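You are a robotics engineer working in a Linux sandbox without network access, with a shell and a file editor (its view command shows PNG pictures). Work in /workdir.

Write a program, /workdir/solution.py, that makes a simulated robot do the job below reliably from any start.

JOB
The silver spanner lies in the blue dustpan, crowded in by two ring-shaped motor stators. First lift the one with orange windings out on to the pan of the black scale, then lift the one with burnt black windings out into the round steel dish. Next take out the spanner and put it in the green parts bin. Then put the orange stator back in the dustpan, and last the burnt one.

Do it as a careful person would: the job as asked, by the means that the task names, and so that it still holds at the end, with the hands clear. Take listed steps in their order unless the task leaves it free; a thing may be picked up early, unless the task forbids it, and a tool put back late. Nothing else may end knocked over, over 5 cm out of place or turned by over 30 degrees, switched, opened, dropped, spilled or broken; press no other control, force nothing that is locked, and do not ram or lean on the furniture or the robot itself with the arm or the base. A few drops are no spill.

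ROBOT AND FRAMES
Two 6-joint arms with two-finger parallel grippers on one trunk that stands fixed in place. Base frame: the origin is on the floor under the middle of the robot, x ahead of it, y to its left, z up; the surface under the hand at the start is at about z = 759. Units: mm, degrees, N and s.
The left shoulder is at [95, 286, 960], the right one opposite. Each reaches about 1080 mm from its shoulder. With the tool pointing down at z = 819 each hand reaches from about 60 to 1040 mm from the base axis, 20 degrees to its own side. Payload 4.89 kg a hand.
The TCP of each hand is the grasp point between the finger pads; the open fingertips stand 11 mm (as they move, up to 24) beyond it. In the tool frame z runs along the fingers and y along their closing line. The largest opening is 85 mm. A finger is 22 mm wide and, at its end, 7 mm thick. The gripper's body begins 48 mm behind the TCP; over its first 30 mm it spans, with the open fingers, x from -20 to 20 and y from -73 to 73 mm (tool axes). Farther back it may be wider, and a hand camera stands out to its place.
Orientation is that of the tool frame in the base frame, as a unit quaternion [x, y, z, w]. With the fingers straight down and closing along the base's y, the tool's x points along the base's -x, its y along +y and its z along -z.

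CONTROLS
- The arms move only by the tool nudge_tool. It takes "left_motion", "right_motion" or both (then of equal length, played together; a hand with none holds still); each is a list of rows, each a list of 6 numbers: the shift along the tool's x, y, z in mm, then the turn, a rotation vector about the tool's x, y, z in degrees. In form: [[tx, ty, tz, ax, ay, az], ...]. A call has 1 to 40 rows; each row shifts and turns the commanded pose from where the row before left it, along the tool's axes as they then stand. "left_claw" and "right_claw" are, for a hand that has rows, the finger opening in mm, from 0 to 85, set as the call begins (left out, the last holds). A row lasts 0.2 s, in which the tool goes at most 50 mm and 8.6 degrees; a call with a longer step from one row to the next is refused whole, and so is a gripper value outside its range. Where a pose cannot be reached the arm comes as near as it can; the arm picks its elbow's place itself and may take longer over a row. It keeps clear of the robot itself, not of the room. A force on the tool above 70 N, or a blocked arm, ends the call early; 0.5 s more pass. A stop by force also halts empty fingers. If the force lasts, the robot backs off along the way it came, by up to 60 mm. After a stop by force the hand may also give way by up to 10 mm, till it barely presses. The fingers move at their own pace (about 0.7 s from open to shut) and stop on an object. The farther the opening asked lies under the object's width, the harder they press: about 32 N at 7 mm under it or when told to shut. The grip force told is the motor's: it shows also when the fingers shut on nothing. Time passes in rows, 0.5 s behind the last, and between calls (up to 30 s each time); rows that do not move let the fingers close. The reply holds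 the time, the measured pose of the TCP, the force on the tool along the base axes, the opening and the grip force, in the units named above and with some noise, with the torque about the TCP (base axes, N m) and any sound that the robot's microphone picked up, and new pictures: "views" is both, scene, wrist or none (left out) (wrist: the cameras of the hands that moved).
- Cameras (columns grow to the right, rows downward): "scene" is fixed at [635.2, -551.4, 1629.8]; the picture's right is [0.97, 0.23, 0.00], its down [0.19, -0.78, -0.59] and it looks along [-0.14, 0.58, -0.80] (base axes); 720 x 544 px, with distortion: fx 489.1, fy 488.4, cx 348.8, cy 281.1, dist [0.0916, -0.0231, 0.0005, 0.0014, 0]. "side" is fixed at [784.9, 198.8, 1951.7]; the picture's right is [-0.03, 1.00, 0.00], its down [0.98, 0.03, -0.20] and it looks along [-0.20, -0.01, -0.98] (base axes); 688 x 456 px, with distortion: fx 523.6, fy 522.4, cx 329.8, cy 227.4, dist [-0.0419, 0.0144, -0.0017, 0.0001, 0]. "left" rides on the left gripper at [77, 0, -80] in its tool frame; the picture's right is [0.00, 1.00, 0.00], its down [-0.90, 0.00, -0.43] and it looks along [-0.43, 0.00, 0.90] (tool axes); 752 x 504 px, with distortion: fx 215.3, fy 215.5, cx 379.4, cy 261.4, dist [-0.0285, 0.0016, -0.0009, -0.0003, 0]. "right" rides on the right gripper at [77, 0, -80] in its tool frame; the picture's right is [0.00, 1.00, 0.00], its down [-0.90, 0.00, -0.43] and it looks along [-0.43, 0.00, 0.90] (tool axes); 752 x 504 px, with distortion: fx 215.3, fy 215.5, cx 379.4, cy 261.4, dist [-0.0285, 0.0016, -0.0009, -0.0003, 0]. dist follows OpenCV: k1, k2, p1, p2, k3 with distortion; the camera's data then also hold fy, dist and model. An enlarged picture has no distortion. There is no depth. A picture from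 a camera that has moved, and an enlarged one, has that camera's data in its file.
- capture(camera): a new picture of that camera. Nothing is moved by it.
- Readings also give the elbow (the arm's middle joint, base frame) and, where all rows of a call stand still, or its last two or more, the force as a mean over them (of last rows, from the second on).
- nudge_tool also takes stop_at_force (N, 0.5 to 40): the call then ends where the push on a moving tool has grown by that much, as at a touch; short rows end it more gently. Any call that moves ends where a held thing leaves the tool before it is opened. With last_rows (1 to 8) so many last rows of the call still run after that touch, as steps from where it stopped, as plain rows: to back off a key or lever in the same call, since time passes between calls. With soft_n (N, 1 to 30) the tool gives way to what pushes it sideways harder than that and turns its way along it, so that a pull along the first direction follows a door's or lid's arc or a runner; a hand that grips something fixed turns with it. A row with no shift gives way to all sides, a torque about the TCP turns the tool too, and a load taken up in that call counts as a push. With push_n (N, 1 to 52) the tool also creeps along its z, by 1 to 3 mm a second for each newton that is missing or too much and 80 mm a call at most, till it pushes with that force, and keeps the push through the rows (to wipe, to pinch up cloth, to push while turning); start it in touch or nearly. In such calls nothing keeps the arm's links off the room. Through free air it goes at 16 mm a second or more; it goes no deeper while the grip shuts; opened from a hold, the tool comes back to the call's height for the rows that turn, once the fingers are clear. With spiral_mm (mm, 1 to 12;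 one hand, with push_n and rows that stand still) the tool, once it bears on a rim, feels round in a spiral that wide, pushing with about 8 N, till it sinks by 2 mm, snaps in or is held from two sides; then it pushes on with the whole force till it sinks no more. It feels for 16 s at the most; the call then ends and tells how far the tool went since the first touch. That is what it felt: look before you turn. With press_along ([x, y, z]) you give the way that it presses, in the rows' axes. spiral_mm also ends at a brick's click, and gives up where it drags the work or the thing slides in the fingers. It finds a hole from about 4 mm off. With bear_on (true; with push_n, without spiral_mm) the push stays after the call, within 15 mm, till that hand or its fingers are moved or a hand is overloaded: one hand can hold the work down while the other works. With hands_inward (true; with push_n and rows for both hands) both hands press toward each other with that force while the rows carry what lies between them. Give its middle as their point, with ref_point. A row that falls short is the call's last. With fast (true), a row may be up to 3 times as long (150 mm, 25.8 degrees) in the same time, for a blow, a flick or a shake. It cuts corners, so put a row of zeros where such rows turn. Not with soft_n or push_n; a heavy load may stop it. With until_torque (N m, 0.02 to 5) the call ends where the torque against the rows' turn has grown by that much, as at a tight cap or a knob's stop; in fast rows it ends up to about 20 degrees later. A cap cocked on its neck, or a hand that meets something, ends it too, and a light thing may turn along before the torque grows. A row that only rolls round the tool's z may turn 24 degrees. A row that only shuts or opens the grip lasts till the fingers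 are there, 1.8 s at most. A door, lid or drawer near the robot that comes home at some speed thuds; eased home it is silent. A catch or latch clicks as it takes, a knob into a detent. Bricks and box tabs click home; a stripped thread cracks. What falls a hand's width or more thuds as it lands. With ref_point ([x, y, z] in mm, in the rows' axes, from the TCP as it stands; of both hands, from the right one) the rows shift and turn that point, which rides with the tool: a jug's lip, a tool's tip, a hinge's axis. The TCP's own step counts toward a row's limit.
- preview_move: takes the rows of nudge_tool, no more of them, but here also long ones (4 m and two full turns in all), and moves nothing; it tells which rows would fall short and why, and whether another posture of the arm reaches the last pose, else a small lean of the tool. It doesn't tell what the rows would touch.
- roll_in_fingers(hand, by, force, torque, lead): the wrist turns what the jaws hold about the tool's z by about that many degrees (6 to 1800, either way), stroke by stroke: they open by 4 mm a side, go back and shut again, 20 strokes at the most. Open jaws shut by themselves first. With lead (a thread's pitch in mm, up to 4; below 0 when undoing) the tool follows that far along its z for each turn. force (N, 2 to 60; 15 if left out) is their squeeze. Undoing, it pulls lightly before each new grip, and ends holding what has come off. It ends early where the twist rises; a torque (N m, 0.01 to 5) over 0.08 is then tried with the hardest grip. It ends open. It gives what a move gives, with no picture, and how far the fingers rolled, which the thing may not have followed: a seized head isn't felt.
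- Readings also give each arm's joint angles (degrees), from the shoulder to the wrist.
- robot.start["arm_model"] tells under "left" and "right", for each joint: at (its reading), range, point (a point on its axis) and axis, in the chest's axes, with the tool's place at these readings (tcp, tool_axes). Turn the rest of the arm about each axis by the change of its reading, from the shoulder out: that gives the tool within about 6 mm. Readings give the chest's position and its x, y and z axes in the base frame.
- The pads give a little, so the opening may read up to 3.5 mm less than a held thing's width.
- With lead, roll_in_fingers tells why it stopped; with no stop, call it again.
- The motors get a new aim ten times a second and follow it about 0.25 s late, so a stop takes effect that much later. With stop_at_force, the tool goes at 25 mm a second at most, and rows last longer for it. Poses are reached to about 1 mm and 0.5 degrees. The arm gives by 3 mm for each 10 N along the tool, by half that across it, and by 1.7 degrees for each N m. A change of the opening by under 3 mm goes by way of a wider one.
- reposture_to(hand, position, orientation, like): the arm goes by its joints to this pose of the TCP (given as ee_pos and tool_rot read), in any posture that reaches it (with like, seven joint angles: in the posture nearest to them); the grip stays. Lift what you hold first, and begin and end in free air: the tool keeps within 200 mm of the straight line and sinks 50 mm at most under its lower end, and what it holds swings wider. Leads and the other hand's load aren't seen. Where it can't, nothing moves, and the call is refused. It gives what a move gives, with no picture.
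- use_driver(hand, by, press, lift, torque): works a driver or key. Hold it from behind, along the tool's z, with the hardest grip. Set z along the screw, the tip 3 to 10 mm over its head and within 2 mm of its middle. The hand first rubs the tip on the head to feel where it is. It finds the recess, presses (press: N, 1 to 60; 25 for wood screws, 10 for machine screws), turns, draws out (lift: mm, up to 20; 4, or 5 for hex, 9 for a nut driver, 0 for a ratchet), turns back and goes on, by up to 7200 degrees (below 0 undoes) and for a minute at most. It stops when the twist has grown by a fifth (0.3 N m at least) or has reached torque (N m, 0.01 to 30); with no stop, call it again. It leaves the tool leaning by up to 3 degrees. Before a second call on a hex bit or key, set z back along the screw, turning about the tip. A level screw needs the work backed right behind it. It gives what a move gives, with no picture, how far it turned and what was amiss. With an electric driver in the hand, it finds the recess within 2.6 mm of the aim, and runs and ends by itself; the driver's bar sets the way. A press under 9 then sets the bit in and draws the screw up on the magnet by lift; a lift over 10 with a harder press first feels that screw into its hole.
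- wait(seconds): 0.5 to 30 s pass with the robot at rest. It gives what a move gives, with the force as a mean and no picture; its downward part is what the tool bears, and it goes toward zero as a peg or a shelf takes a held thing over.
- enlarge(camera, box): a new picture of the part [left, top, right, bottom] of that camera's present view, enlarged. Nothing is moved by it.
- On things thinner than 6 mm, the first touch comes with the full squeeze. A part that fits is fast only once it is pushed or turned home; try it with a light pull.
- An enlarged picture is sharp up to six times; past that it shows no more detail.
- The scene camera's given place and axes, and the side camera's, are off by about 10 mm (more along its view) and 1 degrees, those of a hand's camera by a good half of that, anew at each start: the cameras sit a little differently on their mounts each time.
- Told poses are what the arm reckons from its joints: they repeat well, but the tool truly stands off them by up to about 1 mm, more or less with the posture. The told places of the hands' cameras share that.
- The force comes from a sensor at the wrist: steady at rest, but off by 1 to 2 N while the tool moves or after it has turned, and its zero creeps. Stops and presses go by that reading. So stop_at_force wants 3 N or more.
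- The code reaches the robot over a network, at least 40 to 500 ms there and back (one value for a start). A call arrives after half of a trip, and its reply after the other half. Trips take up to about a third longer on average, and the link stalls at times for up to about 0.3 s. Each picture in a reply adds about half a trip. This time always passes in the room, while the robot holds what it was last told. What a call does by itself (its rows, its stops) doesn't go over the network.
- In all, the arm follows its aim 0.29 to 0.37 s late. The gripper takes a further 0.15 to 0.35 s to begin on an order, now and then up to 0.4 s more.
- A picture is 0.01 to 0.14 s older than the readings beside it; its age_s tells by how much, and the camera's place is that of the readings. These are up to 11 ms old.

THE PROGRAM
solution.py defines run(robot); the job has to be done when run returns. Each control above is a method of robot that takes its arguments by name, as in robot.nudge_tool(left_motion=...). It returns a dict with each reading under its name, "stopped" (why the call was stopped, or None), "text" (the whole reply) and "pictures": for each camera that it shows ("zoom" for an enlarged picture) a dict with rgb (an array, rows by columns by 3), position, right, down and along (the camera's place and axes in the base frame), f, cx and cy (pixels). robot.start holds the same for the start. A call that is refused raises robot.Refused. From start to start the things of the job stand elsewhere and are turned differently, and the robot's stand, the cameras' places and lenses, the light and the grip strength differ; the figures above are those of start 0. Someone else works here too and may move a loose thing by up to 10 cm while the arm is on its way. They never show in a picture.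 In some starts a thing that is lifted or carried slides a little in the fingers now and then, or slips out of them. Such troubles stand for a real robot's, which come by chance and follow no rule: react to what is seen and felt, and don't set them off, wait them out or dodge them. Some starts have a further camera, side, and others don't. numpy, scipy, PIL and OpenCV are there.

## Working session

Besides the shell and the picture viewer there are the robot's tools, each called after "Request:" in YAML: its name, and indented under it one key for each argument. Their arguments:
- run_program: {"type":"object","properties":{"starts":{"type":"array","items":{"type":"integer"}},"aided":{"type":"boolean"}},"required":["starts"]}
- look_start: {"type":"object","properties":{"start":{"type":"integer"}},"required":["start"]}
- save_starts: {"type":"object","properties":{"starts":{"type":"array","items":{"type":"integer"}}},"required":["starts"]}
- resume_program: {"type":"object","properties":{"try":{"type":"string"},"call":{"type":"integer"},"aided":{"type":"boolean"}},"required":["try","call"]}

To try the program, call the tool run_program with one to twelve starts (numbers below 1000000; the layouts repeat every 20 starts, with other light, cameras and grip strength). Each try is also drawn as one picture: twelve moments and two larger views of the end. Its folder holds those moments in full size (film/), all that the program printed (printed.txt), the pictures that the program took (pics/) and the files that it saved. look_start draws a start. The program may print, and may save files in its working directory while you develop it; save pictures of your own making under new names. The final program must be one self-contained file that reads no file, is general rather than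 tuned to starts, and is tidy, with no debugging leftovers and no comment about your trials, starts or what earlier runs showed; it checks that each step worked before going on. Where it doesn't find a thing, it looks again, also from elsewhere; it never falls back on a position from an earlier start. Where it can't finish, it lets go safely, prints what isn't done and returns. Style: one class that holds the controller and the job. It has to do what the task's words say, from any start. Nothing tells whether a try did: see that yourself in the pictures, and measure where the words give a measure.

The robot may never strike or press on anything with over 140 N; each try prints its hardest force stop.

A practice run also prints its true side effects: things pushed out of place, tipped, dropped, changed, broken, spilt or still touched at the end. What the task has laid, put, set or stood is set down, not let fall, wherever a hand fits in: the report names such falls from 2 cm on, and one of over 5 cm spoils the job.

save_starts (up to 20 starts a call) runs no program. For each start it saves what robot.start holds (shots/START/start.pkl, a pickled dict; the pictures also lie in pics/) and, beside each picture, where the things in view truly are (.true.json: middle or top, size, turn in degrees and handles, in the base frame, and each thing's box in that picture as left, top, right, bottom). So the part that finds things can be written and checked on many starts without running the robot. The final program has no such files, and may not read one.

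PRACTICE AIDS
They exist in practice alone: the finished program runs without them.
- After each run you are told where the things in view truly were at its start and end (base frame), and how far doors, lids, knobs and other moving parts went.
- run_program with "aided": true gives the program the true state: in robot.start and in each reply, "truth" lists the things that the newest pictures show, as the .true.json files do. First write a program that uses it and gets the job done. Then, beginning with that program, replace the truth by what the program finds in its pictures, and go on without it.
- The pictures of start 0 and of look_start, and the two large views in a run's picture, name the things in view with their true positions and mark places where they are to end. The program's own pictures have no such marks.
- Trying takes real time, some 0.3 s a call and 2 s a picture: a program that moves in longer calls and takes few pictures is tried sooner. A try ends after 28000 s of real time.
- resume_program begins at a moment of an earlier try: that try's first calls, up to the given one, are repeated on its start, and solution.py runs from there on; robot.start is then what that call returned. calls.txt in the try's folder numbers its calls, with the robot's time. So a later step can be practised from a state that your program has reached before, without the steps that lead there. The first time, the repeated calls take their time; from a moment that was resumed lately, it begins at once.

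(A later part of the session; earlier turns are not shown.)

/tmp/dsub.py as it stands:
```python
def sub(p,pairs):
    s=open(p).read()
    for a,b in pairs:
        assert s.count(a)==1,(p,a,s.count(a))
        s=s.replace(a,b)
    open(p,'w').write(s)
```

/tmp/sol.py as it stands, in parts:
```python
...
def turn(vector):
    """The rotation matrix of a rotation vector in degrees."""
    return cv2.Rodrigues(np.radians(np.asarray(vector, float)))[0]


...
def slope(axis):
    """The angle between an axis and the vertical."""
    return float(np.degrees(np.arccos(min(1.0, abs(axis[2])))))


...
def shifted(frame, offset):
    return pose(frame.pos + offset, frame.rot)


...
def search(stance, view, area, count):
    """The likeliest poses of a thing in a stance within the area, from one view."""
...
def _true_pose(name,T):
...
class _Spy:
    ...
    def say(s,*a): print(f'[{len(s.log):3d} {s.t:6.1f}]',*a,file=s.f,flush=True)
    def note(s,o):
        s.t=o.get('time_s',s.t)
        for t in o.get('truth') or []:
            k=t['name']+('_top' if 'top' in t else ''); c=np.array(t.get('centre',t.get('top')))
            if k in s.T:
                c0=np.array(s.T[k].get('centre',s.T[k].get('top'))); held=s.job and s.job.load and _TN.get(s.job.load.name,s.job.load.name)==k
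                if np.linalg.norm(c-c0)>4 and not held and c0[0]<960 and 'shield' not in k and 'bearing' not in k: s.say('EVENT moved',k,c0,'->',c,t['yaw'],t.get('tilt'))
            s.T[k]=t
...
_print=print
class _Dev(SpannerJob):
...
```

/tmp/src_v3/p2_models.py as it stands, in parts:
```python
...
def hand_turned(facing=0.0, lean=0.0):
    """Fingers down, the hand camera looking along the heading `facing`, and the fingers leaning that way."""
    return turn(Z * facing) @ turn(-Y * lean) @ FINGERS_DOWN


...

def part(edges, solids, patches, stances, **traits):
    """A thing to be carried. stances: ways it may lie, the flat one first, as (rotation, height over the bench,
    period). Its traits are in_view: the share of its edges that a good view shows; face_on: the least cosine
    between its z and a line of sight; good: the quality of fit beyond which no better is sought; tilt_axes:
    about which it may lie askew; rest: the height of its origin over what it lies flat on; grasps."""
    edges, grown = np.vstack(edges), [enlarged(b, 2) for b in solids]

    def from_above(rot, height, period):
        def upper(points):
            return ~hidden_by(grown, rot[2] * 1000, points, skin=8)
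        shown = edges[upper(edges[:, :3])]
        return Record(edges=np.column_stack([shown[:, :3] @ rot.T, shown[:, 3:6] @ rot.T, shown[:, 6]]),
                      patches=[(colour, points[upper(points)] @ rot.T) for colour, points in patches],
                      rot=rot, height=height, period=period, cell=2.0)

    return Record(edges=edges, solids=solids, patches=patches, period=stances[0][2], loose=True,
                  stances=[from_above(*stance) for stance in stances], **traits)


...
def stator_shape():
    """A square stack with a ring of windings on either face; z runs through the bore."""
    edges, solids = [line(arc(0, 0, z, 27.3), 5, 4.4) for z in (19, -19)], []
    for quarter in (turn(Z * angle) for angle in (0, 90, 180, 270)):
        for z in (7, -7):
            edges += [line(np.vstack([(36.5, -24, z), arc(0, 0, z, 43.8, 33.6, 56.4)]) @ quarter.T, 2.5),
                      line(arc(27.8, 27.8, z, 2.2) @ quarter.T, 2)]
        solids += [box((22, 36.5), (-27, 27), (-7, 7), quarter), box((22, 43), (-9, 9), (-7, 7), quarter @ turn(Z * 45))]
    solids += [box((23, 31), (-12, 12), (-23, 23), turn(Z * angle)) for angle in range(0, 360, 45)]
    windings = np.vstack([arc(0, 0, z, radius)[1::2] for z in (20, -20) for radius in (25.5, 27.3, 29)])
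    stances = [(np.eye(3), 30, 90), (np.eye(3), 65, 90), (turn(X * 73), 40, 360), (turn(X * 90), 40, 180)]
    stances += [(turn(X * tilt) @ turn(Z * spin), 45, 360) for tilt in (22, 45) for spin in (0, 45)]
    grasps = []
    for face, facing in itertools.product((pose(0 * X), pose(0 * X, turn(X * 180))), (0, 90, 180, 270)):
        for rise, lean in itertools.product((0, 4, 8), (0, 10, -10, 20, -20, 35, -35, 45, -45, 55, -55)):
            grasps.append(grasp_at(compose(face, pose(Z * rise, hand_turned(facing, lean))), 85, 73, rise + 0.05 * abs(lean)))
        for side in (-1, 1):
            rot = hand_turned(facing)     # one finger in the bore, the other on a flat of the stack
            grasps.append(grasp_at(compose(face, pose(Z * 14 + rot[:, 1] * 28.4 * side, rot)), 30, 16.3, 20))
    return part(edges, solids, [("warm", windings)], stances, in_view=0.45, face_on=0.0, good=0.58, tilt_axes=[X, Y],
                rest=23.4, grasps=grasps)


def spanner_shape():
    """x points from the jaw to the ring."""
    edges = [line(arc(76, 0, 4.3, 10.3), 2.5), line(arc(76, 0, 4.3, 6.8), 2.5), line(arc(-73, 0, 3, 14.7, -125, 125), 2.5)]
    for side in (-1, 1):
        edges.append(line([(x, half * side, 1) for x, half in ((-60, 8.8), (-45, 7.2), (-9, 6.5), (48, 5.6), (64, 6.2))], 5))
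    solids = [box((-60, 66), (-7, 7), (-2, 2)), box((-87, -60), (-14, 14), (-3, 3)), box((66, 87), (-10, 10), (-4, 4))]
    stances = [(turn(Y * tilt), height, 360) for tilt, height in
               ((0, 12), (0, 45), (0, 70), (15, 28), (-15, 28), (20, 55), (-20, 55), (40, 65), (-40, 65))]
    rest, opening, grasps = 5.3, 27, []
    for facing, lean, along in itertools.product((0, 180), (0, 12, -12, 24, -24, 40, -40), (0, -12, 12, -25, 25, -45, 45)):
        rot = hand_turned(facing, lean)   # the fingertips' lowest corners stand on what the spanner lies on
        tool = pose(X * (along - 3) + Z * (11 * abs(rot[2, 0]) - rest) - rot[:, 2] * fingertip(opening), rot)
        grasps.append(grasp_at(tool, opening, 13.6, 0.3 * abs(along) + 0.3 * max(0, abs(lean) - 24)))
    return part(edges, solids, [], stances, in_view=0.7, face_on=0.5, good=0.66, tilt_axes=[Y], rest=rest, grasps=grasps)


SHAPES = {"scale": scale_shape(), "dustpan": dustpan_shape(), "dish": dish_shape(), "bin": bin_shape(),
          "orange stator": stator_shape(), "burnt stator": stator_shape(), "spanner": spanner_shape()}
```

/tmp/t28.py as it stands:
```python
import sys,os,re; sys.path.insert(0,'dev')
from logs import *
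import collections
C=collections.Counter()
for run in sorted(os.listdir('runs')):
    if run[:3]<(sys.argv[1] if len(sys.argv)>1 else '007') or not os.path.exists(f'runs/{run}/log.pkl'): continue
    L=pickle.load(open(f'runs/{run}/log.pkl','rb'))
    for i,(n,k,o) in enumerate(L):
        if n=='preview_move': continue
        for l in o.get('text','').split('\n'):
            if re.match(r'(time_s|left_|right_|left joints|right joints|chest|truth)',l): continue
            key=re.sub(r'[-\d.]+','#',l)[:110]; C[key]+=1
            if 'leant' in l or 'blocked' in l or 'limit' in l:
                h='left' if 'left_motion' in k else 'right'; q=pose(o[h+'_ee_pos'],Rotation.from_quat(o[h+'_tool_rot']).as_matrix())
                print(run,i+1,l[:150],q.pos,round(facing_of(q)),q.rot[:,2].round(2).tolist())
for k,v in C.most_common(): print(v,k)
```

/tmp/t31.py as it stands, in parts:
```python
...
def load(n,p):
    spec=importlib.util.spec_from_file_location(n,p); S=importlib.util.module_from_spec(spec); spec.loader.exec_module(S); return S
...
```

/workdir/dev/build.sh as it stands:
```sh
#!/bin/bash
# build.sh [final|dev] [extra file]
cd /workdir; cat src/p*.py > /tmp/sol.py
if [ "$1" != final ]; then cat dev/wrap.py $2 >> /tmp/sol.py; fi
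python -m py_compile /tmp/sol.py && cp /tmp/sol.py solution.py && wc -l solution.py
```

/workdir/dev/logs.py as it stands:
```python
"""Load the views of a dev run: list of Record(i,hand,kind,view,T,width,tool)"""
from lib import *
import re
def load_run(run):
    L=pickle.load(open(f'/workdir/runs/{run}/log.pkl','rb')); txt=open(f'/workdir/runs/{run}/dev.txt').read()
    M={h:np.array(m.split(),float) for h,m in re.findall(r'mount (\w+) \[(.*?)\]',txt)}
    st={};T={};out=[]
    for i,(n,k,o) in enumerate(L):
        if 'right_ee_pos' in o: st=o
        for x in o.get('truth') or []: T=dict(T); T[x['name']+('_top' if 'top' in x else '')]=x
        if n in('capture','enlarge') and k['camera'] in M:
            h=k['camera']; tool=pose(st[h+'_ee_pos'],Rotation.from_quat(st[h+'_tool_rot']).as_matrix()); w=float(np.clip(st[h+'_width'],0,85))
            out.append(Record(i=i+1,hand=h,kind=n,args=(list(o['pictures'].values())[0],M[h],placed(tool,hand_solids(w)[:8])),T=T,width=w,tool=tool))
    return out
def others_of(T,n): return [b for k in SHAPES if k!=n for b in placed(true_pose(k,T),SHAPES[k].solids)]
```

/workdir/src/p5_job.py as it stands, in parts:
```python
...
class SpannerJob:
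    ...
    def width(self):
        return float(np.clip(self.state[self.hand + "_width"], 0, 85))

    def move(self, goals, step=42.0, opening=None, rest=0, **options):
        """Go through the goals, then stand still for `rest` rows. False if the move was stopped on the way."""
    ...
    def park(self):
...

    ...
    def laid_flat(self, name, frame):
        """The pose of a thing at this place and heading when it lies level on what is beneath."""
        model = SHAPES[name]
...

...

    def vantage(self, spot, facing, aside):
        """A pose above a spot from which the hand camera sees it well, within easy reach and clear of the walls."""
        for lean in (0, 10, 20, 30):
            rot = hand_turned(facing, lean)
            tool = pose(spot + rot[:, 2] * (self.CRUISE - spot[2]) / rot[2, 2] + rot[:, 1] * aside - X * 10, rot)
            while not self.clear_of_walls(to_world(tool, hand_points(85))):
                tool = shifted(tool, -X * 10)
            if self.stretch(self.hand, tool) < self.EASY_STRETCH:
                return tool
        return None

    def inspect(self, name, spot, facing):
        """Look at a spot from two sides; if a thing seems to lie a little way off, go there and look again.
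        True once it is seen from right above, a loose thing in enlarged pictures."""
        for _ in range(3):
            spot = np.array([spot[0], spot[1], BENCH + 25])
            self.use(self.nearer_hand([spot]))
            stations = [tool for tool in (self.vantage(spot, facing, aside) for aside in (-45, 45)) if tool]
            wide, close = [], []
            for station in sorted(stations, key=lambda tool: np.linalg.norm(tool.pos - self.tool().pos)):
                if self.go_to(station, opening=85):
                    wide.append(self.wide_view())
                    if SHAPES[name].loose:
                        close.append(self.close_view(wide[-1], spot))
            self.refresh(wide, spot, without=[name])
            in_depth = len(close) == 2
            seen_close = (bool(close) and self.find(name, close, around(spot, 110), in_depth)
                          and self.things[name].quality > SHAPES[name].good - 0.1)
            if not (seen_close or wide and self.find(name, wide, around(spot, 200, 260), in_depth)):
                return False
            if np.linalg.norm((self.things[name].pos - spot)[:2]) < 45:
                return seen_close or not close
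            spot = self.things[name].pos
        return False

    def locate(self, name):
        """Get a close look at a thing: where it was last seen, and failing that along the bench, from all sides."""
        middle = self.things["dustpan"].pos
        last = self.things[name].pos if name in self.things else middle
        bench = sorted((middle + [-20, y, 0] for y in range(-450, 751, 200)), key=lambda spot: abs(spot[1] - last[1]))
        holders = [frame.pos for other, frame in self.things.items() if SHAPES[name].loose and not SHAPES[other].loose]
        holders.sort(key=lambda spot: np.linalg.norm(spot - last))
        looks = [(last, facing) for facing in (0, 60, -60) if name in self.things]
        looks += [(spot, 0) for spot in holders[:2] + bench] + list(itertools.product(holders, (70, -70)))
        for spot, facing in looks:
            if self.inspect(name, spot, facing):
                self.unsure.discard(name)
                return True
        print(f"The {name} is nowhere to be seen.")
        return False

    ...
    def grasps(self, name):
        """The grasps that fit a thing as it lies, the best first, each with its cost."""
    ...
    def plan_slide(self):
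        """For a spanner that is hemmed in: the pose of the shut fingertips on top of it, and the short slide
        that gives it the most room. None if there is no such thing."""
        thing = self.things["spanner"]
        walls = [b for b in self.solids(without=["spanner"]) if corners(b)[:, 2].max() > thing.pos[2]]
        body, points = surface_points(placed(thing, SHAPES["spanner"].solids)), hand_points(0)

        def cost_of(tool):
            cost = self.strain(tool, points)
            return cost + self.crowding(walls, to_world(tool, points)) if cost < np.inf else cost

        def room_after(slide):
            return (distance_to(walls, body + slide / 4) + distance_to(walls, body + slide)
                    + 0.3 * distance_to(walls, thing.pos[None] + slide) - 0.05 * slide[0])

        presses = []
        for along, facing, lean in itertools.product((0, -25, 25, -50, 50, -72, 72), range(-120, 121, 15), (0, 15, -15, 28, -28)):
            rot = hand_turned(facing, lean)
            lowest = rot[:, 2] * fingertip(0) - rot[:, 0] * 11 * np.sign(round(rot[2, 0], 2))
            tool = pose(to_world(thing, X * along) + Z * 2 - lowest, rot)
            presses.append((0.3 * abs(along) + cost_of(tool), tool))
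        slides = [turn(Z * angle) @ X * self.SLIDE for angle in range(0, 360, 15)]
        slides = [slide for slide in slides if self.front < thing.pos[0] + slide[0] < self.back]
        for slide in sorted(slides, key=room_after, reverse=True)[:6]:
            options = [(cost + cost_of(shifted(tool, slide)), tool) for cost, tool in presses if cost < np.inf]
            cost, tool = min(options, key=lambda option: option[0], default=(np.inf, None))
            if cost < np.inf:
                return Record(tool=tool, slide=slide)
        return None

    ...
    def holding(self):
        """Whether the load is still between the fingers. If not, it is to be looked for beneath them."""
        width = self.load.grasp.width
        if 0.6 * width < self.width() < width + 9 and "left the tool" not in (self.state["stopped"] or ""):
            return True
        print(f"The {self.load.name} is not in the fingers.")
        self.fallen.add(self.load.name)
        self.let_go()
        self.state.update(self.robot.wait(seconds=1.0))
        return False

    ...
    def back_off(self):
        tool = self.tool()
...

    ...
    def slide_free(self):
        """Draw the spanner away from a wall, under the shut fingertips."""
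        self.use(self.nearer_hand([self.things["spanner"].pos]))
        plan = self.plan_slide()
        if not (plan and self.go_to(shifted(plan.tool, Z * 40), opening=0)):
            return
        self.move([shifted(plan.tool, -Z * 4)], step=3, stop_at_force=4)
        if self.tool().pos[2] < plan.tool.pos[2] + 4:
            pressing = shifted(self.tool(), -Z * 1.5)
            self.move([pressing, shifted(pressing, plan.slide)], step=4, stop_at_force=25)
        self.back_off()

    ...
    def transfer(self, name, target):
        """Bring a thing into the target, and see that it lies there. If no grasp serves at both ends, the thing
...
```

```bash
cd /workdir; for s in 255 263 158; do echo == $s; awk '/plan spanner/{f=1} f' runs/016_start$s/dev.txt | grep -vE "find (scale|dish|orange|burnt|dustpan|bin).* OK" | cut -c1-165 | grep -E "INJECT|plan|EVENT|PRINT|find spanner.*OK|stop_at|inhand|claw': 0" | head -64; done; python /tmp/t28.py 016
```

```text
== 255
[ 95  218.3] plan spanner bin left grasp [-3. -0. 18.] 27 facing 90 slope 0 -> seat [663. 621. 786.] facing 71 cost 4.6 3.2s
[ 98  229.6] find spanner n1  OK q 0.80 rival 0.00 tried 5 err [-2.5 -0.7 -0.7] yaw -0.0 tilt 0 0.1s
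[100  238.3]  move l 22 {'stop_at_force': 4} [699.4, 69.0, 785.9] w 27.2 F [-0.1, 0.0, 0.7] stopped in row 21 (left hand): the force on the tool changed by as much a
[102  241.8]  move l 3 {'left_claw': 0.0} [699.4, 68.9, 786.9] w 13.6 F [0.1, -0.2, 0.2] 
[103  244.3]    inhand [ 17. -15.  83.] tilt 1
[103  244.3] INJECT drop spanner 18 of 29
[104  246.3]    inhand [ 15. -15.  82.] tilt 1
[105  248.0]  move l 3 {'left_claw': 0} [681.3, 110.7, 870.6] w 0.0 F [0.3, -0.5, 0.0] 
[105  248.0]    inhand [ 43. -21.  83.] tilt 1
[105  248.0] PRINT The spanner is not in the fingers.
[114  262.6] find spanner n2 deep OK q 0.82 rival 0.49 tried 19 err [-0.7  0.2 -0.7] yaw 0.2 tilt 0 1.2s
[120  271.1] find spanner n2 deep OK q 0.82 rival 0.48 tried 19 err [-0.6  0.1 -0.7] yaw 0.1 tilt 0 1.1s
[121  271.1] plan spanner bin left grasp [-3. -0. 18.] 27 facing 91 slope 0 -> seat [663. 621. 786.] facing 71 cost 4.7 2.9s
[124  282.1] find spanner n1  OK q 0.77 rival 0.00 tried 5 err [-2.2 -0.9 -0.7] yaw -0.2 tilt 0 0.1s
[126  290.1]  move l 22 {'stop_at_force': 4} [699.5, 67.9, 786.0] w 27.2 F [-0.8, -0.1, 0.4] stopped in row 21 (left hand): the force on the tool changed by as much 
[128  293.4]  move l 3 {'left_claw': 0.0} [699.2, 68.0, 787.1] w 13.6 F [-0.2, -0.4, 0.2] 
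[129  296.4]    inhand [ 62. -58.  75.] tilt 90
[129  296.4] INJECT drop spanner 21 of 29
[130  298.3]    inhand [ 61. -58.  76.] tilt 90
[131  299.9]  move l 3 {'left_claw': 0} [632.7, 154.1, 892.8] w 0.0 F [-0.3, -0.3, -0.5] 
[131  299.9]    inhand [ 87. -66.  98.] tilt 90
[131  299.9] PRINT The spanner is not in the fingers.
[140  314.0] find spanner n2 deep OK q 0.59 rival 0.51 tried 75 err [-7.5  2.2  5.9] yaw -4.1 tilt 7 BAD 9.3s
[152  362.7] find spanner n2 deep OK q 0.48 rival 0.47 tried 75 err [-11.5  -1.6  11.7] yaw -1.4 tilt 3 BAD 8.1s
[158  400.1] find spanner n2 deep OK q 0.49 rival 0.42 tried 75 err [-5.3  2.6  3.7] yaw -0.7 tilt 1 BAD 7.8s
[170  468.1] find spanner n2 deep OK q 0.46 rival 0.45 tried 75 err [-21.1 193.   48.9] yaw -175.5 tilt 24 BAD 7.9s
[176  498.2] find spanner n2 deep OK q 0.50 rival 0.41 tried 75 err [ -7.3 140.   57.9] yaw -14.4 tilt 16 BAD 8.8s
[182  527.7] find spanner n2 deep OK q 0.43 rival 0.42 tried 75 err [-11.3   6.1  24.7] yaw -177.9 tilt 8 BAD 8.1s
[188  557.5] find spanner n2 deep OK q 0.44 rival 0.41 tried 75 err [-65.6 433.9  42.5] yaw 68.5 tilt 1 BAD 6.7s
[222  721.3] find spanner n2 deep OK q 0.42 rival 0.37 tried 75 err [ 4.1 21.6 -0.5] yaw -0.6 tilt 6 BAD 12.1s
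[234  802.5] find spanner n2 deep OK q 0.46 rival 0.46 tried 75 err [ -4.4 132.4 -11.7] yaw -3.1 tilt 0 BAD 21.5s
[253  922.5] find spanner n2 deep OK q 0.42 rival 0.39 tried 75 err [137.4 -31.7 -11.7] yaw -3.8 tilt 0 BAD 20.5s
[274 1047.0] find spanner n2 deep OK q 0.43 rival 0.39 tried 75 err [-74.4 453.3  67.5] yaw -111.3 tilt 1 BAD 16.7s
[280 1078.7] find spanner n2 deep OK q 0.47 rival 0.41 tried 75 err [-69.4 432.9  46.2] yaw 78.2 tilt 26 BAD 11.6s
[286 1119.3] PRINT The spanner is nowhere to be seen.
[287 1154.5] PRINT Not done: the spanner to the bin.
== 263
[ 95  204.3] plan spanner bin left grasp [-3. -0. 18.] 27 facing 90 slope 0 -> seat [831. 482. 786.] facing 31 cost 10.5 2.3s
[ 98  212.1] find spanner n1  OK q 0.68 rival 0.00 tried 5 err [-1.1 -3.7 -0.7] yaw -0.1 tilt 0 0.1s
[100  220.1]  move l 22 {'stop_at_force': 4} [751.5, -33.8, 786.4] w 27.1 F [-0.6, 0.3, 1.6] stopped in row 21 (left hand): the force on the tool changed by as much 
[102  223.1]  move l 3 {'left_claw': 0.0} [751.1, -33.4, 787.3] w 13.9 F [-0.1, 0.3, 0.5] 
[103  227.8]    inhand [-3. -1. -0.] tilt 1
[103  227.8] INJECT drop spanner 18 of 30
[104  229.5]    inhand [-10.  15. 111.] tilt 178
[105  231.0]  move l 3 {'left_claw': 0} [746.4, 318.8, 934.4] w 0.0 F [-0.5, 0.4, 0.0] 
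[105  231.0]    inhand [ 11.  -2. 111.] tilt 178
[105  231.0] PRINT The spanner is not in the fingers.
[114  241.9] find spanner n2 deep OK q 0.79 rival 0.56 tried 75 err [ 0.3 -1.7 -3.3] yaw 0.1 tilt 1 8.4s
[115  241.9] plan spanner bin left grasp [-3. -0. 18.] 27 facing 44 slope 1 -> seat [832. 481. 786.] facing 31 cost 9.8 2.7s
[118  259.9] find spanner n1  OK q 0.81 rival 0.00 tried 5 err [ 0.1 -1.4 -3.3] yaw 0.3 tilt 1 0.1s
[120  267.4]  move l 22 {'stop_at_force': 4} [740.1, 306.4, 824.4] w 27.1 F [0.1, 0.2, 0.6] stopped in row 19 (left hand): the force on the tool changed by as much a
[120  267.4] PRINT The fingers met something on their way down to the spanner.
[127  275.8] find spanner n2 deep OK q 0.77 rival 0.51 tried 19 err [ 0.3 -1.5 -3.2] yaw 0.1 tilt 1 1.0s
[128  275.8] plan spanner bin left grasp [ 9.  0. 18.] 27 facing 44 slope 1 -> seat [842. 487. 786.] facing 31 cost 11.2 2.3s
[131  285.0] find spanner n1  OK q 0.79 rival 0.00 tried 5 err [ 0.  -1.8 -3.2] yaw 0.4 tilt 1 0.1s
[133  291.9]  move l 22 {'stop_at_force': 4} [749.1, 314.5, 823.8] w 26.7 F [0.0, -0.7, 0.4] stopped in row 19 (left hand): the force on the tool changed by as much 
[133  291.9] PRINT The fingers met something on their way down to the spanner.
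[140  299.4] find spanner n2 deep OK q 0.78 rival 0.54 tried 19 err [ 0.2 -1.6 -2.9] yaw 0.0 tilt 0 0.9s
[141  299.4] plan spanner bin left grasp [-8. -0. 20.] 27 facing 44 slope 12 -> seat [828. 478. 787.] facing 31 cost 14.1 2.4s
[144  309.9] find spanner n1  OK q 0.76 rival 0.00 tried 5 err [ 0.7 -1.7 -2.9] yaw 0.0 tilt 0 0.1s
[146  317.4]  move l 22 {'stop_at_force': 4} [736.3, 302.6, 826.2] w 27.1 F [0.0, 0.0, 0.3] stopped in row 19 (left hand): the force on the tool changed by as much a
[146  317.4] PRINT The fingers met something on their way down to the spanner.
[153  325.6] find spanner n2 deep OK q 0.77 rival 0.55 tried 19 err [ 0.2 -1.5 -3. ] yaw 0.1 tilt 0 1.0s
[154  325.6] plan spanner bin left grasp [ 4.  0. 20.] 27 facing 44 slope 12 -> seat [838. 484. 787.] facing 31 cost 14.2 2.8s
[157  336.4] find spanner n1  OK q 0.76 rival 0.00 tried 5 err [ 0.6 -1.9 -3. ] yaw -0.2 tilt 0 0.1s
[159  344.4]  move l 22 {'stop_at_force': 4} [745.8, 311.4, 820.0] w 27.1 F [0.0, 0.2, 0.3] stopped in row 21 (left hand): the force on the tool changed by as much a
[161  347.4]  move l 3 {'left_claw': 0.0} [745.7, 311.8, 823.4] w 13.5 F [-2.8, 2.5, 4.5] 
[162  349.8]    inhand [-1.  1. -3.] tilt 179
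[162  349.8] INJECT drop spanner 7 of 19
[163  351.3]    inhand [ 24.  25. 149.] tilt 1
[164  353.4]  move l 3 {'left_claw': 0} [747.1, 312.3, 937.3] w 0.0 F [0.1, 0.2, -0.2] 
[164  353.4]    inhand [ 26.  25. 149.] tilt 1
[164  353.4] PRINT The spanner is not in the fingers.
[173  364.3] find spanner n2 deep OK q 0.77 rival 0.46 tried 19 err [-1.9 -0.8  1.3] yaw -1.1 tilt 0 1.4s
[174  372.5] PRINT No hand fits round the spanner as it lies and takes it to the bin.
[176  375.9] PRINT No hand fits round the spanner as it lies and takes it to the dustpan.
[178  387.0]  move l 15 {'left_claw': 0.0} [682.5, 308.9, 830.0] w 0.0 F [-1.3, 0.7, -1.4] 
[179  390.9]  move l 15 {'stop_at_force': 4} [683.7, 309.6, 788.1] w 0.0 F [-1.0, -0.1, 2.5] 
[180  393.8] EVENT moved spanner [732. 330. 763.] -> [703. 313. 763.] -156.0 1
[180  393.8]  move l 10 {'stop_at_force': 25} [655.1, 292.4, 788.0] w 0.0 F [1.9, 1.4, 6.2] 
[187  402.0] find spanner n2 deep OK q 0.78 rival 0.44 tried 19 err [-1.8 -0.4  1.3] yaw -1.1 tilt 0 0.8s
[188  402.0] plan spanner bin left grasp [-48.  -0.  18.] 27 facing 23 slope 0 -> seat [793. 459. 786.] facing 31 cost 9.7 1.3s
[191  409.6] find spanner n1  OK q 0.81 rival 0.00 tried 5 err [-4.3 -1.4  1.3] yaw -1.0 tilt 0 0.1s
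[193  417.5]  move l 22 {'stop_at_force': 4} [653.5, 293.4, 782.6] w 27.1 F [-0.2, -0.1, 0.8] stopped in row 21 (left hand): the force on the tool changed by as much
[195  420.5] EVENT moved spanner [702. 313. 763.] -> [703. 306. 763.] -162.0 1
[195  420.5]  move l 3 {'left_claw': 0.0} [653.8, 293.3, 783.7] w 20.5 F [0.4, -0.3, 0.9] 
[196  423.8]    inhand [458. 160. 815.] tilt 90
[196  423.8] INJECT drop spanner 13 of 27
[197  425.4]    inhand [756. 278. 940.] tilt 90
[198  427.0]  move l 3 {'left_claw': 0} [652.8, 293.2, 991.6] w 0.0 F [-0.2, 0.0, -0.2] 
[198  427.0]    inhand [756. 278. 960.] tilt 90
[198  427.0] PRINT The spanner is not in the fingers.
[213  472.2] find spanner n2 deep OK q 0.46 rival 0.31 tried 75 err [ 852.9 -152.4  801.5] yaw 97.1 tilt 26 BAD 13.8s
[231  566.4] find spanner n2 deep OK q 0.44 rival 0.42 tried 75 err [ 841.2 -110.1  801.8] yaw -84.9 tilt 17 BAD 7.7s
[249  652.6] find spanner n2 deep OK q 0.43 rival 0.40 tried 75 err [ 854.1 -138.6  817.5] yaw 72.6 tilt 25 BAD 6.8s
[289  870.6] find spanner n2 deep OK q 0.47 rival 0.42 tried 75 err [1035.3  104.4  811.7] yaw -126.8 tilt 21 BAD 22.2s
[338 1171.2] find spanner n2 deep OK q 0.45 rival 0.39 tried 75 err [ 973.1 -381.8  787.6] yaw 75.8 tilt 22 BAD 16.3s
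[341 1202.5] find spanner n1  OK q 0.43 rival 0.30 tried 9 err [ 996.6 -337.7  752.3] yaw 89.9 tilt 0 BAD 0.5s
[341 1202.5] PRINT The spanner is nowhere to be seen.
[342 1209.2] PRINT Not done: the spanner to the bin.
== 158
[ 97  237.1] plan spanner bin left grasp [-3. -0. 18.] 27 facing 90 slope 0 -> seat [801. 582. 786.] facing 41 cost 4.6 2.1s
[100  245.2] find spanner n1  OK q 0.72 rival 0.00 tried 5 err [ 1.6 -1.  -0.7] yaw -0.5 tilt 0 0.1s
[102  254.1]  move l 22 {'stop_at_force': 4} [753.2, -5.2, 786.7] w 27.2 F [-0.5, 0.3, 1.3] stopped in row 21 (left hand): the force on the tool changed by as much a
[104  257.7]  move l 3 {'left_claw': 0.0} [753.0, -5.2, 787.8] w 13.6 F [-0.2, -0.1, 0.1] 
[105  263.3]    inhand [-1. -2. -0.] tilt 1
[105  263.3] INJECT drop spanner 22 of 30
[106  265.3]    inhand [-21.   3. 146.] tilt 90
[107  267.1]  move l 3 {'left_claw': 0} [776.2, 469.5, 937.0] w 0.0 F [0.6, 0.9, 0.2] 
[107  267.1]    inhand [  1. -14. 145.] tilt 90
[107  267.1] PRINT The spanner is not in the fingers.
[134  386.1] find spanner n2 deep OK q 0.42 rival 0.37 tried 75 err [-71.5  47.   90.9] yaw -79.1 tilt 0 BAD 15.9s
[177  607.2] find spanner n2 deep OK q 0.43 rival 0.38 tried 75 err [ -59.7 -321.2   45.1] yaw -128.0 tilt 15 BAD 13.1s
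[204  749.1] find spanner n2 deep OK q 0.46 rival 0.40 tried 75 err [-78.2  54.9  85.3] yaw -78.7 tilt 7 BAD 20.3s
[216  827.2] find spanner n2 deep OK q 0.45 rival 0.41 tried 75 err [-17.1 187.9  59.9] yaw -169.3 tilt 1 BAD 12.9s
[222  868.1] find spanner n2 deep OK q 0.47 rival 0.42 tried 75 err [ 7.3  6.7 -9.5] yaw -175.6 tilt 9 BAD 11.0s
[253 1063.5] find spanner n2 deep OK q 0.43 rival 0.36 tried 75 err [  61.3 -898.8   70.1] yaw 88.5 tilt 4 BAD 20.2s
[259 1101.0] find spanner n2 deep OK q 0.45 rival 0.37 tried 75 err [ 163.9 -917.7   -6.7] yaw -32.4 tilt 0 BAD 13.7s
[259 1101.0] PRINT The spanner is nowhere to be seen.
[260 1136.5] PRINT Not done: the spanner to the bin.
497 taken
340 # times; it has an f, cx and cy of its own
42 stopped in row # (left hand): the force on the tool changed by as much as was asked; the commanded pose now li
10 heard: thud
7 stopped in row # (right hand): the force on the tool changed by as much as was asked; the commanded pose now l
4 stopped in row # (left hand): the held thing left the tool; the commanded pose is now the measured one
```

```bash
cd /workdir && echo "widths after closing:"; grep -h "move . 3 {'.*_claw': 0.0}" runs/0{09,10,11,12,13,14,15,16}_*/dev.txt | sed -E 's/.* w ([0-9.-]+) .*/\1/' | awk '{print int($1)}' | sort -n | uniq -c | tr '\n' ';'; echo; grep -n "" runs/016_start255/calls.txt | sed -n '128,134p' | cut -c1-160; grep -n "" runs/016_start158/calls.txt | sed -n '104,110p' | cut -c1-160
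python - <<'EOF'
import sys; sys.path.insert(0,'dev')
from dsub import sub
sub('src/p2_models.py',[
('''def part(edges, solids, patches, stances, **traits):
    """A thing to be carried. stances: ways it may lie, the flat one first, as (rotation, height over the bench,
    period). Its traits are in_view: the share of its edges that a good view shows; face_on: the least cosine
    between its z and a line of sight; good: the quality of fit beyond which no better is sought; tilt_axes:
    about which it may lie askew; rest: the height of its origin over what it lies flat on; grasps."""
''','''def part(edges, solids, patches, stances, skin, **traits):
    """A thing to be carried. stances: ways it may lie, the flat one first, as (rotation, height over the bench,
    period); skin: how far below its top a search heeds its edges. Its traits are in_view: the share of its edges
    that a good view shows; face_on: the least cosine between its z and a line of sight; good: the quality of fit
    beyond which no better is sought; tilt_axes: about which it may lie askew; rest: the height of its origin
    over what it lies flat on; grasps."""
'''),
('rot[2] * 1000, points, skin=8)','rot[2] * 1000, points, skin)'),
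('''stances, in_view=0.45, face_on=0.0, good=0.58, tilt_axes=[X, Y],
                rest=23.4''','''stances, skin=8, in_view=0.45, face_on=0.0, good=0.58,
                tilt_axes=[X, Y], rest=23.4'''),
('''(40, 65), (-40, 65))]
''','''(40, 65), (-40, 65))]
    stances += [(turn(X * roll), 13, 360) for roll in (90, -90)]
'''),
('(0, -12, 12, -25, 25, -45, 45)):','(0, -12, 12, -25, 25, -34, 45)):'),
('''    return part(edges, solids, [], stances, in_view=0.7, face_on=0.5, good=0.66, tilt_axes=[Y], rest=rest, grasps=grasps)
''','''    return part(edges, solids, [], stances, skin=40, in_view=0.7, face_on=0.5, good=0.66,
                tilt_axes=[Y], rest=rest, grasps=grasps)
'''),
])
sub('src/p5_job.py',[
('''    def vantage(self, spot, facing, aside):
''','''    def vantage(self, spot, facing, least_lean, aside):
'''),
('''        for lean in (0, 10, 20, 30):
            rot = hand_turned(facing, lean)
''','''        for lean in range(least_lean, 31, 10):
            rot = hand_turned(facing, lean)
'''),
('def inspect(self, name, spot, facing):','def inspect(self, name, spot, facing, lean):'),
('self.vantage(spot, facing, aside) for','self.vantage(spot, facing, lean, aside) for'),
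('''        """Get a close look at a thing: where it was last seen, and failing that along the bench, from all sides."""
''','''        """Get a close look at a thing: where it was last seen, from above and aslant, and failing that all along the bench."""
'''),
('''        looks = [(last, facing) for facing in (0, 60, -60) if name in self.things]
        looks += [(spot, 0) for spot in holders[:2] + bench] + list(itertools.product(holders, (70, -70)))
        for spot, facing in looks:
            if self.inspect(name, spot, facing):
''','''        looks = [(last, facing, lean) for lean in (0, 30) for facing in (0, 60, -60) if name in self.things]
        looks += [(spot, 0, 0) for spot in holders[:2] + bench] + list(itertools.product(holders, (70, -70), (0,)))
        for look in looks:
            if self.inspect(name, *look):
'''),
('''        """For a spanner that is hemmed in: the pose of the shut fingertips on top of it, and the short slide
        that gives it the most room. None if there is no such thing."""
        thing = self.things["spanner"]
''','''        """For a spanner that is hemmed in or stands on its edge: the pose of the shut fingertips on top of it, and
        the short slide that lays it flat and gives it the most room. None if there is no such thing."""
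        thing = self.things["spanner"]
        on_edge = slope(thing.rot[:, 2]) > 60
'''),
('X * along) + Z * 2 - lowest, rot)','X * along) + Z * (7 if on_edge else 2) - lowest, rot)'),
('''        slides = [turn(Z * angle) @ X * self.SLIDE for angle in range(0, 360, 15)]
''','''        ways = [turn(Z * angle) @ X for angle in range(0, 360, 15)]
        slides = [way * self.SLIDE for way in ways if not on_edge or abs(way @ thing.rot[:, 2]) > 0.8]
'''),
('''        """Draw the spanner away from a wall, under the shut fingertips."""
''','''        """Draw the spanner away from a wall, or tip it over, under the shut fingertips."""
'''),
('''if 0.6 * width < self.width() < width + 9 and''','''if 0.6 * width < self.width() < width + min(9, 0.3 * width) and'''),
])
EOF
cat > dev/res_sp.py <<'EOF'

def run(robot):
    global print
    import glob
    L=_pk.load(open(_RES_LOG,'rb'))
    st=dict(L[0][2]); st.update({k:v for k,v in robot.start.items() if k not in('arm_model','chest position')})
    spy=_Spy(robot); spy.start=st
    for n,k,o in L[:_RES_CALL+1]: spy.note(o)
    job=_Dev(spy); spy.job=job
    def print(*a,**k):
        if 'file' not in k: spy.say('PRINT',*a)
        _print(*a,**k)
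    try:
        job.things={n:_true_pose(n,spy.T) for n in SHAPES}
        job.things['spanner']=job.laid_flat('spanner',shifted(job.things['spanner'],np.array([-30,25,0])))
        import re
        for l in open(_RES_LOG.replace('log.pkl','dev.txt')):
            m=re.search(r'mount (\w+) \[(.*)\]',l)
            if m: job.mounts[m[1]]=np.array(m[2].split(),float)
        c=job.things['dustpan'].pos; job.front,job.back=c[0]-123,c[0]+115
        job.unsure=set(); job.hand='left'; job.fallen={'spanner'}
        job.move([],opening=27,rest=3); job.back_off()
        print('result',job.transfer('spanner','bin')); job.park()
    except Exception: spy.say('CRASH',_tb.format_exc()); _print('CRASH',_tb.format_exc()[-600:])
    finally: _pk.dump(spy.log,open('log.pkl','wb'))
EOF
(cat dev/res_sp.py; echo "_RES_LOG='/workdir/runs/016_start255/log.pkl'; _RES_CALL=131") > /tmp/res.py; dev/build.sh dev /tmp/res.py
```

```text
widths after closing:
      4 0;      5 12;     95 13;      4 14;      2 17;      1 18;      4 19;      1 20;    113 72;     83 73;
128:128 296.4 s nudge_tool
129:129 298.3 s nudge_tool
130:130 299.9 s nudge_tool
131:131 302.0 s nudge_tool
132:132 303.6 s nudge_tool
133:133 305.6 s wait
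134:134 310.4 s nudge_tool
104:104 263.3 s nudge_tool
105:105 265.3 s nudge_tool
106:106 267.1 s nudge_tool
107:107 269.1 s nudge_tool
108:108 270.9 s nudge_tool
109:109 272.8 s wait
110:110 275.9 s nudge_tool
1316 solution.py
```

```bash
cd /workdir && for f in runs/0{09,10,11,12,13,14,15,16}_*/dev.txt; do awk -v f=$f '/ plan /{p=$0} /move . 3 \{.*_claw.: 0.0\}/{ match($0,/ w [0-9.]+/); w=substr($0,RSTART+3,RLENGTH-3)+0; if (w>14.5 && w<30) print f, w, substr(p,13,80)}' $f; done
```

```text
runs/011_start120/dev.txt 17.2  plan burnt stator dustpan left grasp [28. -0. 14.] 30 facing -48 slope 0 -> sea
runs/011_start123/dev.txt 19.7  plan burnt stator dish left grasp [28. -0. 14.] 30 facing 55 slope 34 -> seat [
runs/011_start147/dev.txt 17.3  plan burnt stator dish left grasp [  0. -28.  14.] 30 facing 0 slope 0 -> seat 
runs/012_start153/dev.txt 19.9  plan spanner bin left grasp [-53.  -0.  20.] 27 facing 13 slope 12 -> seat [601
runs/013_start167/dev.txt 14.8  plan spanner bin left grasp [-28.  -0.  18.] 27 facing 95 slope 0 -> seat [695.
runs/016_start147/dev.txt 18.7  plan spanner bin left grasp [-48.  -0.  18.] 27 facing 37 slope 0 -> seat [678.
runs/016_start252/dev.txt 19.6  plan spanner bin left grasp [-48.  -0.  18.] 27 facing -66 slope 1 -> seat [643
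runs/016_start263/dev.txt 20.5  plan spanner bin left grasp [-48.  -0.  18.] 27 facing 23 slope 0 -> seat [793.
runs/016_start269/dev.txt 19.2  plan spanner bin left grasp [-53.   0.  20.] 27 facing -52 slope 12 -> seat [75
```

Request:
resume_program:
  try: "016_start255"
  call: 130
  aided: true

```text
start 255: the program ran to its end; ended at 621 s after 81 calls; force stops 0; side effects: none; picture: runs/017_start255/film.png
truly, at the start (base frame, mm): rewound stator middle [752.0, 83.0, 786.0], turned -90.0 degrees; scrap scale pan top [690.0, -217.0, 777.0], turned -90.0 degrees; burnt stator middle [652.0, 83.0, 786.0], turned -90.0 degrees; dish top [702.0, 343.0, 773.0], turned -90.0 degrees; spanner middle [702.0, 73.0, 768.0], turned -90.0 degrees; box for tested parts middle [665.0, 623.0, 821.0], turned -18.0 degrees; dustpan top [702.0, 83.0, 764.0], turned -90.0 degrees; scrap scale tare button middle [586.0, -272.0, 778.0], slid to -0.0 (shut 0.0, open 2.0); steel parts dish middle [702.0, 343.0, 780.0], turned -90.0 degrees; scrap scale middle [672.0, -217.0, 768.0], turned -90.0 degrees
truly, at the end (base frame, mm): rewound stator middle [691.0, -214.0, 800.0], turned -89.0 degrees; scrap scale pan top [690.0, -217.0, 777.0], turned -90.0 degrees; burnt stator middle [700.0, 343.0, 796.0], turned -15.0 degrees; dish top [702.0, 343.0, 773.0], turned -90.0 degrees; spanner middle [664.0, 624.0, 767.0], turned -109.0 degrees; box for tested parts middle [665.0, 623.0, 821.0], turned -18.0 degrees; dustpan top [701.0, 80.0, 764.0], turned -90.0 degrees
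truly, parts that move: scrap scale tare button slides from 0 (shut) to 2 (open) mm: -0 at the start, -0 to -0 on the way, -0 at the end; left front guard clip turns from 0 (shut) to 90 (open) degrees: 90 at the start, 90 to 90 on the way, 90 at the end; press ram slides from 0 (shut) to 44 (open) mm: -0 at the start, -0 to -0 on the way, -0 at the end
No hand fits round the spanner as it lies and takes it to the bin.
No hand fits round the spanner as it lies and takes it to the dustpan.
result True
```

```bash
cd /workdir && grep -vE "find (scale|dish|orange|burnt|dustpan|bin).* OK" runs/017_start255/dev.txt | cut -c1-175 | grep -E "plan|EVENT|PRINT|find|stop_at|inhand|claw': 0" | head -50; (cat dev/res_sp.py; echo "_RES_LOG='/workdir/runs/016_start158/log.pkl'; _RES_CALL=107") > /tmp/res.py; dev/build.sh dev /tmp/res.py
```

```text
[  1    0.0] EVENT moved rewound stator [ 691. -214.  800.] -> [752.  83. 786.] -90.0 0
[  1    0.0] EVENT moved burnt stator [700. 343. 796.] -> [652.  83. 786.] -90.0 0
[  1    0.0] EVENT moved spanner [699.  69. 776.] -> [702.  73. 768.] -90.0 1
[  1  118.8] EVENT moved rewound stator [751.  85. 786.] -> [ 688. -214.  843.] -90.0 0
[  1  124.9] EVENT moved rewound stator [ 690. -214.  843.] -> [ 691. -214.  800.] -89.0 0
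[  1  180.8] EVENT moved burnt stator [652.  84. 786.] -> [703. 345. 874.] -15.0 1
[  1  183.8] EVENT moved burnt stator [702. 345. 874.] -> [701. 343. 845.] -15.0 0
[  1  187.7] EVENT moved burnt stator [701. 343. 845.] -> [700. 343. 796.] -15.0 0
[  1  296.4] EVENT moved spanner [700.  72. 768.] -> [699.  69. 776.] -88.0 90
[  9  313.6] find spanner n2 deep OK q 0.46 rival 0.44 tried 87 err [-5.1 13.5  6.4] yaw 174.3 tilt 10 BAD 9.0s
[  9  313.6] find spanner n2 deep MISS q 0.36 rival 0.34 tried 87 err [-10.3   3.   14. ] yaw -176.3 tilt 3 15.3s
[ 15  346.5] find spanner n2 deep MISS q 0.41 rival 0.39 tried 87 err [-113.5   10.2   24.6] yaw -3.7 tilt 2 7.9s
[ 15  346.5] find spanner n2 deep MISS q 0.32 rival 0.30 tried 87 err [105.3 -73.5  31.1] yaw -26.8 tilt 25 16.6s
[ 21  381.0] find spanner n2 deep MISS q 0.42 rival 0.39 tried 87 err [ 5.7  1.2 -8.7] yaw 1.8 tilt 0 9.5s
[ 21  381.0] find spanner n2 deep MISS q 0.31 rival 0.30 tried 87 err [-6.8 12.6  6.6] yaw 177.6 tilt 9 15.2s
[ 27  414.5] find spanner n2 deep OK q 0.50 rival 0.49 tried 87 err [-41.6  15.3  30.3] yaw -5.6 tilt 6 BAD 7.7s
[ 27  414.5] find spanner n2 deep OK q 0.50 rival 0.46 tried 87 err [  72.3 -228.8   17.6] yaw -0.2 tilt 90 BAD 14.4s
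[ 34  449.6] find spanner n2 deep OK q 0.49 rival 0.41 tried 87 err [  21.3 -291.4   63.3] yaw 169.5 tilt 8 BAD 8.1s
[ 34  449.6] find spanner n2 deep OK q 0.48 rival 0.38 tried 87 err [ 0.5 22.  -8.7] yaw -179.1 tilt 0 BAD 15.1s
[ 41  485.6] find spanner n2 deep OK q 0.51 rival 0.48 tried 87 err [ 6.3 -1.8 -8.7] yaw -177.8 tilt 0 BAD 11.1s
[ 41  485.6] find spanner n2 deep OK q 0.46 rival 0.44 tried 87 err [-2.6 52.1 -8.7] yaw 2.7 tilt 0 BAD 17.7s
[ 47  522.6] find spanner n2 deep OK q 0.61 rival 0.49 tried 87 err [-4.7 -5.2  2. ] yaw 1.0 tilt 90 BAD 8.1s
[ 48  538.6] PRINT No hand fits round the spanner as it lies and takes it to the bin.
[ 50  541.9] PRINT No hand fits round the spanner as it lies and takes it to the dustpan.
[ 52  552.1]  move l 20 {'left_claw': 0.0} [696.8, 64.6, 849.4] w 0.0 F [0.7, -0.7, -0.3] 
[ 53  556.1]  move l 15 {'stop_at_force': 4} [694.2, 63.6, 806.0] w 0.0 F [-0.5, 1.6, 2.5] 
[ 54  559.2] EVENT moved spanner [699.  69. 776.] -> [688.  66. 768.] -87.0 179
[ 54  559.2]  move l 10 {'stop_at_force': 25} [663.1, 46.1, 803.3] w 0.0 F [0.5, 0.3, 0.2] 
[ 61  567.9] find spanner n2 deep OK q 0.85 rival 0.59 tried 19 err [-0.   0.3 -0.7] yaw 0.3 tilt 0 0.8s
[ 62  567.9] plan spanner bin left grasp [-3. -0. 18.] 27 facing 93 slope 0 -> seat [664. 620. 786.] facing 72 cost 4.7 2.8s
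[ 65  578.4] find spanner n1  OK q 0.78 rival 0.00 tried 5 err [-2.  -0.9 -0.7] yaw -0.1 tilt 0 0.1s
[ 67  587.0]  move l 22 {'stop_at_force': 4} [686.6, 62.2, 786.3] w 27.2 F [0.0, 0.0, 0.0] stopped in row 21 (left hand): the force on the tool changed by as much as 
[ 69  590.5]  move l 3 {'left_claw': 0.0} [686.4, 62.4, 787.3] w 13.6 F [0.2, -0.2, 0.4] 
[ 70  597.5]    inhand [-1.  1. -1.] tilt 179
[ 72  600.4]    inhand [-1.  1. -1.] tilt 179
[ 73  604.4]  move l 17 {'stop_at_force': 4} [663.3, 620.3, 786.6] w 13.6 F [0.5, 0.0, 0.4] stopped in row 15 (left hand): the force on the tool changed by as much as 
[ 73  604.4]    inhand [-1.  0. -1.] tilt 180
[ 81  615.7] find spanner n2 deep OK q 0.80 rival 0.44 tried 19 err [-1.4  0.7  0.3] yaw -0.5 tilt 0 0.8s
[ 81  615.7] PRINT result True
1316 solution.py
```

Request:
resume_program:
  try: "016_start158"
  call: 106
  aided: true

```text
start 158: the program ran to its end; ended at 1293 s after 176 calls; force stops 0; side effects: spanner was dropped, not set down; spanner was let fall 15 cm into its place; picture: runs/018_start158/film.png
truly, at the start (base frame, mm): rewound stator middle [802.0, 9.0, 786.0], turned -90.0 degrees; scrap scale pan top [740.0, -291.0, 777.0], turned -90.0 degrees; burnt stator middle [702.0, 9.0, 786.0], turned -90.0 degrees; dish top [764.0, 345.0, 773.0], turned -79.0 degrees; spanner middle [752.0, -1.0, 768.0], turned -90.0 degrees; box for tested parts middle [803.0, 583.0, 821.0], turned 131.0 degrees; dustpan top [752.0, 9.0, 764.0], turned -90.0 degrees; steel parts dish middle [764.0, 345.0, 780.0], turned -79.0 degrees
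truly, at the end (base frame, mm): rewound stator middle [740.0, -290.0, 800.0], turned -90.0 degrees; scrap scale pan top [740.0, -291.0, 777.0], turned -90.0 degrees; burnt stator middle [764.0, 345.0, 796.0], turned -90.0 degrees; dish top [764.0, 345.0, 773.0], turned -79.0 degrees; spanner middle [789.0, 463.0, 771.0], turned -149.0 degrees; box for tested parts middle [803.0, 583.0, 821.0], turned 131.0 degrees; dustpan top [752.0, 9.0, 764.0], turned -90.0 degrees; scrap scale tare button middle [636.0, -346.0, 778.0], slid to -0.0 (shut 0.0, open 2.0)
truly, parts that move: scrap scale tare button slides from 0 (shut) to 2 (open) mm: -0 at the start, -0 to -0 on the way, -0 at the end; left front guard clip turns from 0 (shut) to 90 (open) degrees: 90 at the start, 90 to 90 on the way, 90 at the end; meter switch turns from 0 (shut) to 90 (open) degrees: 0 at the start, 0 to 0 on the way, 0 at the end; press ram slides from 0 (shut) to 44 (open) mm: -0 at the start, -0 to -0 on the way, -0 at the end; press lever turns from 0 (shut) to 115 (open) degrees: -0 at the start, -0 to -0 on the way, -0 at the end
The spanner is nowhere to be seen.
result False
```

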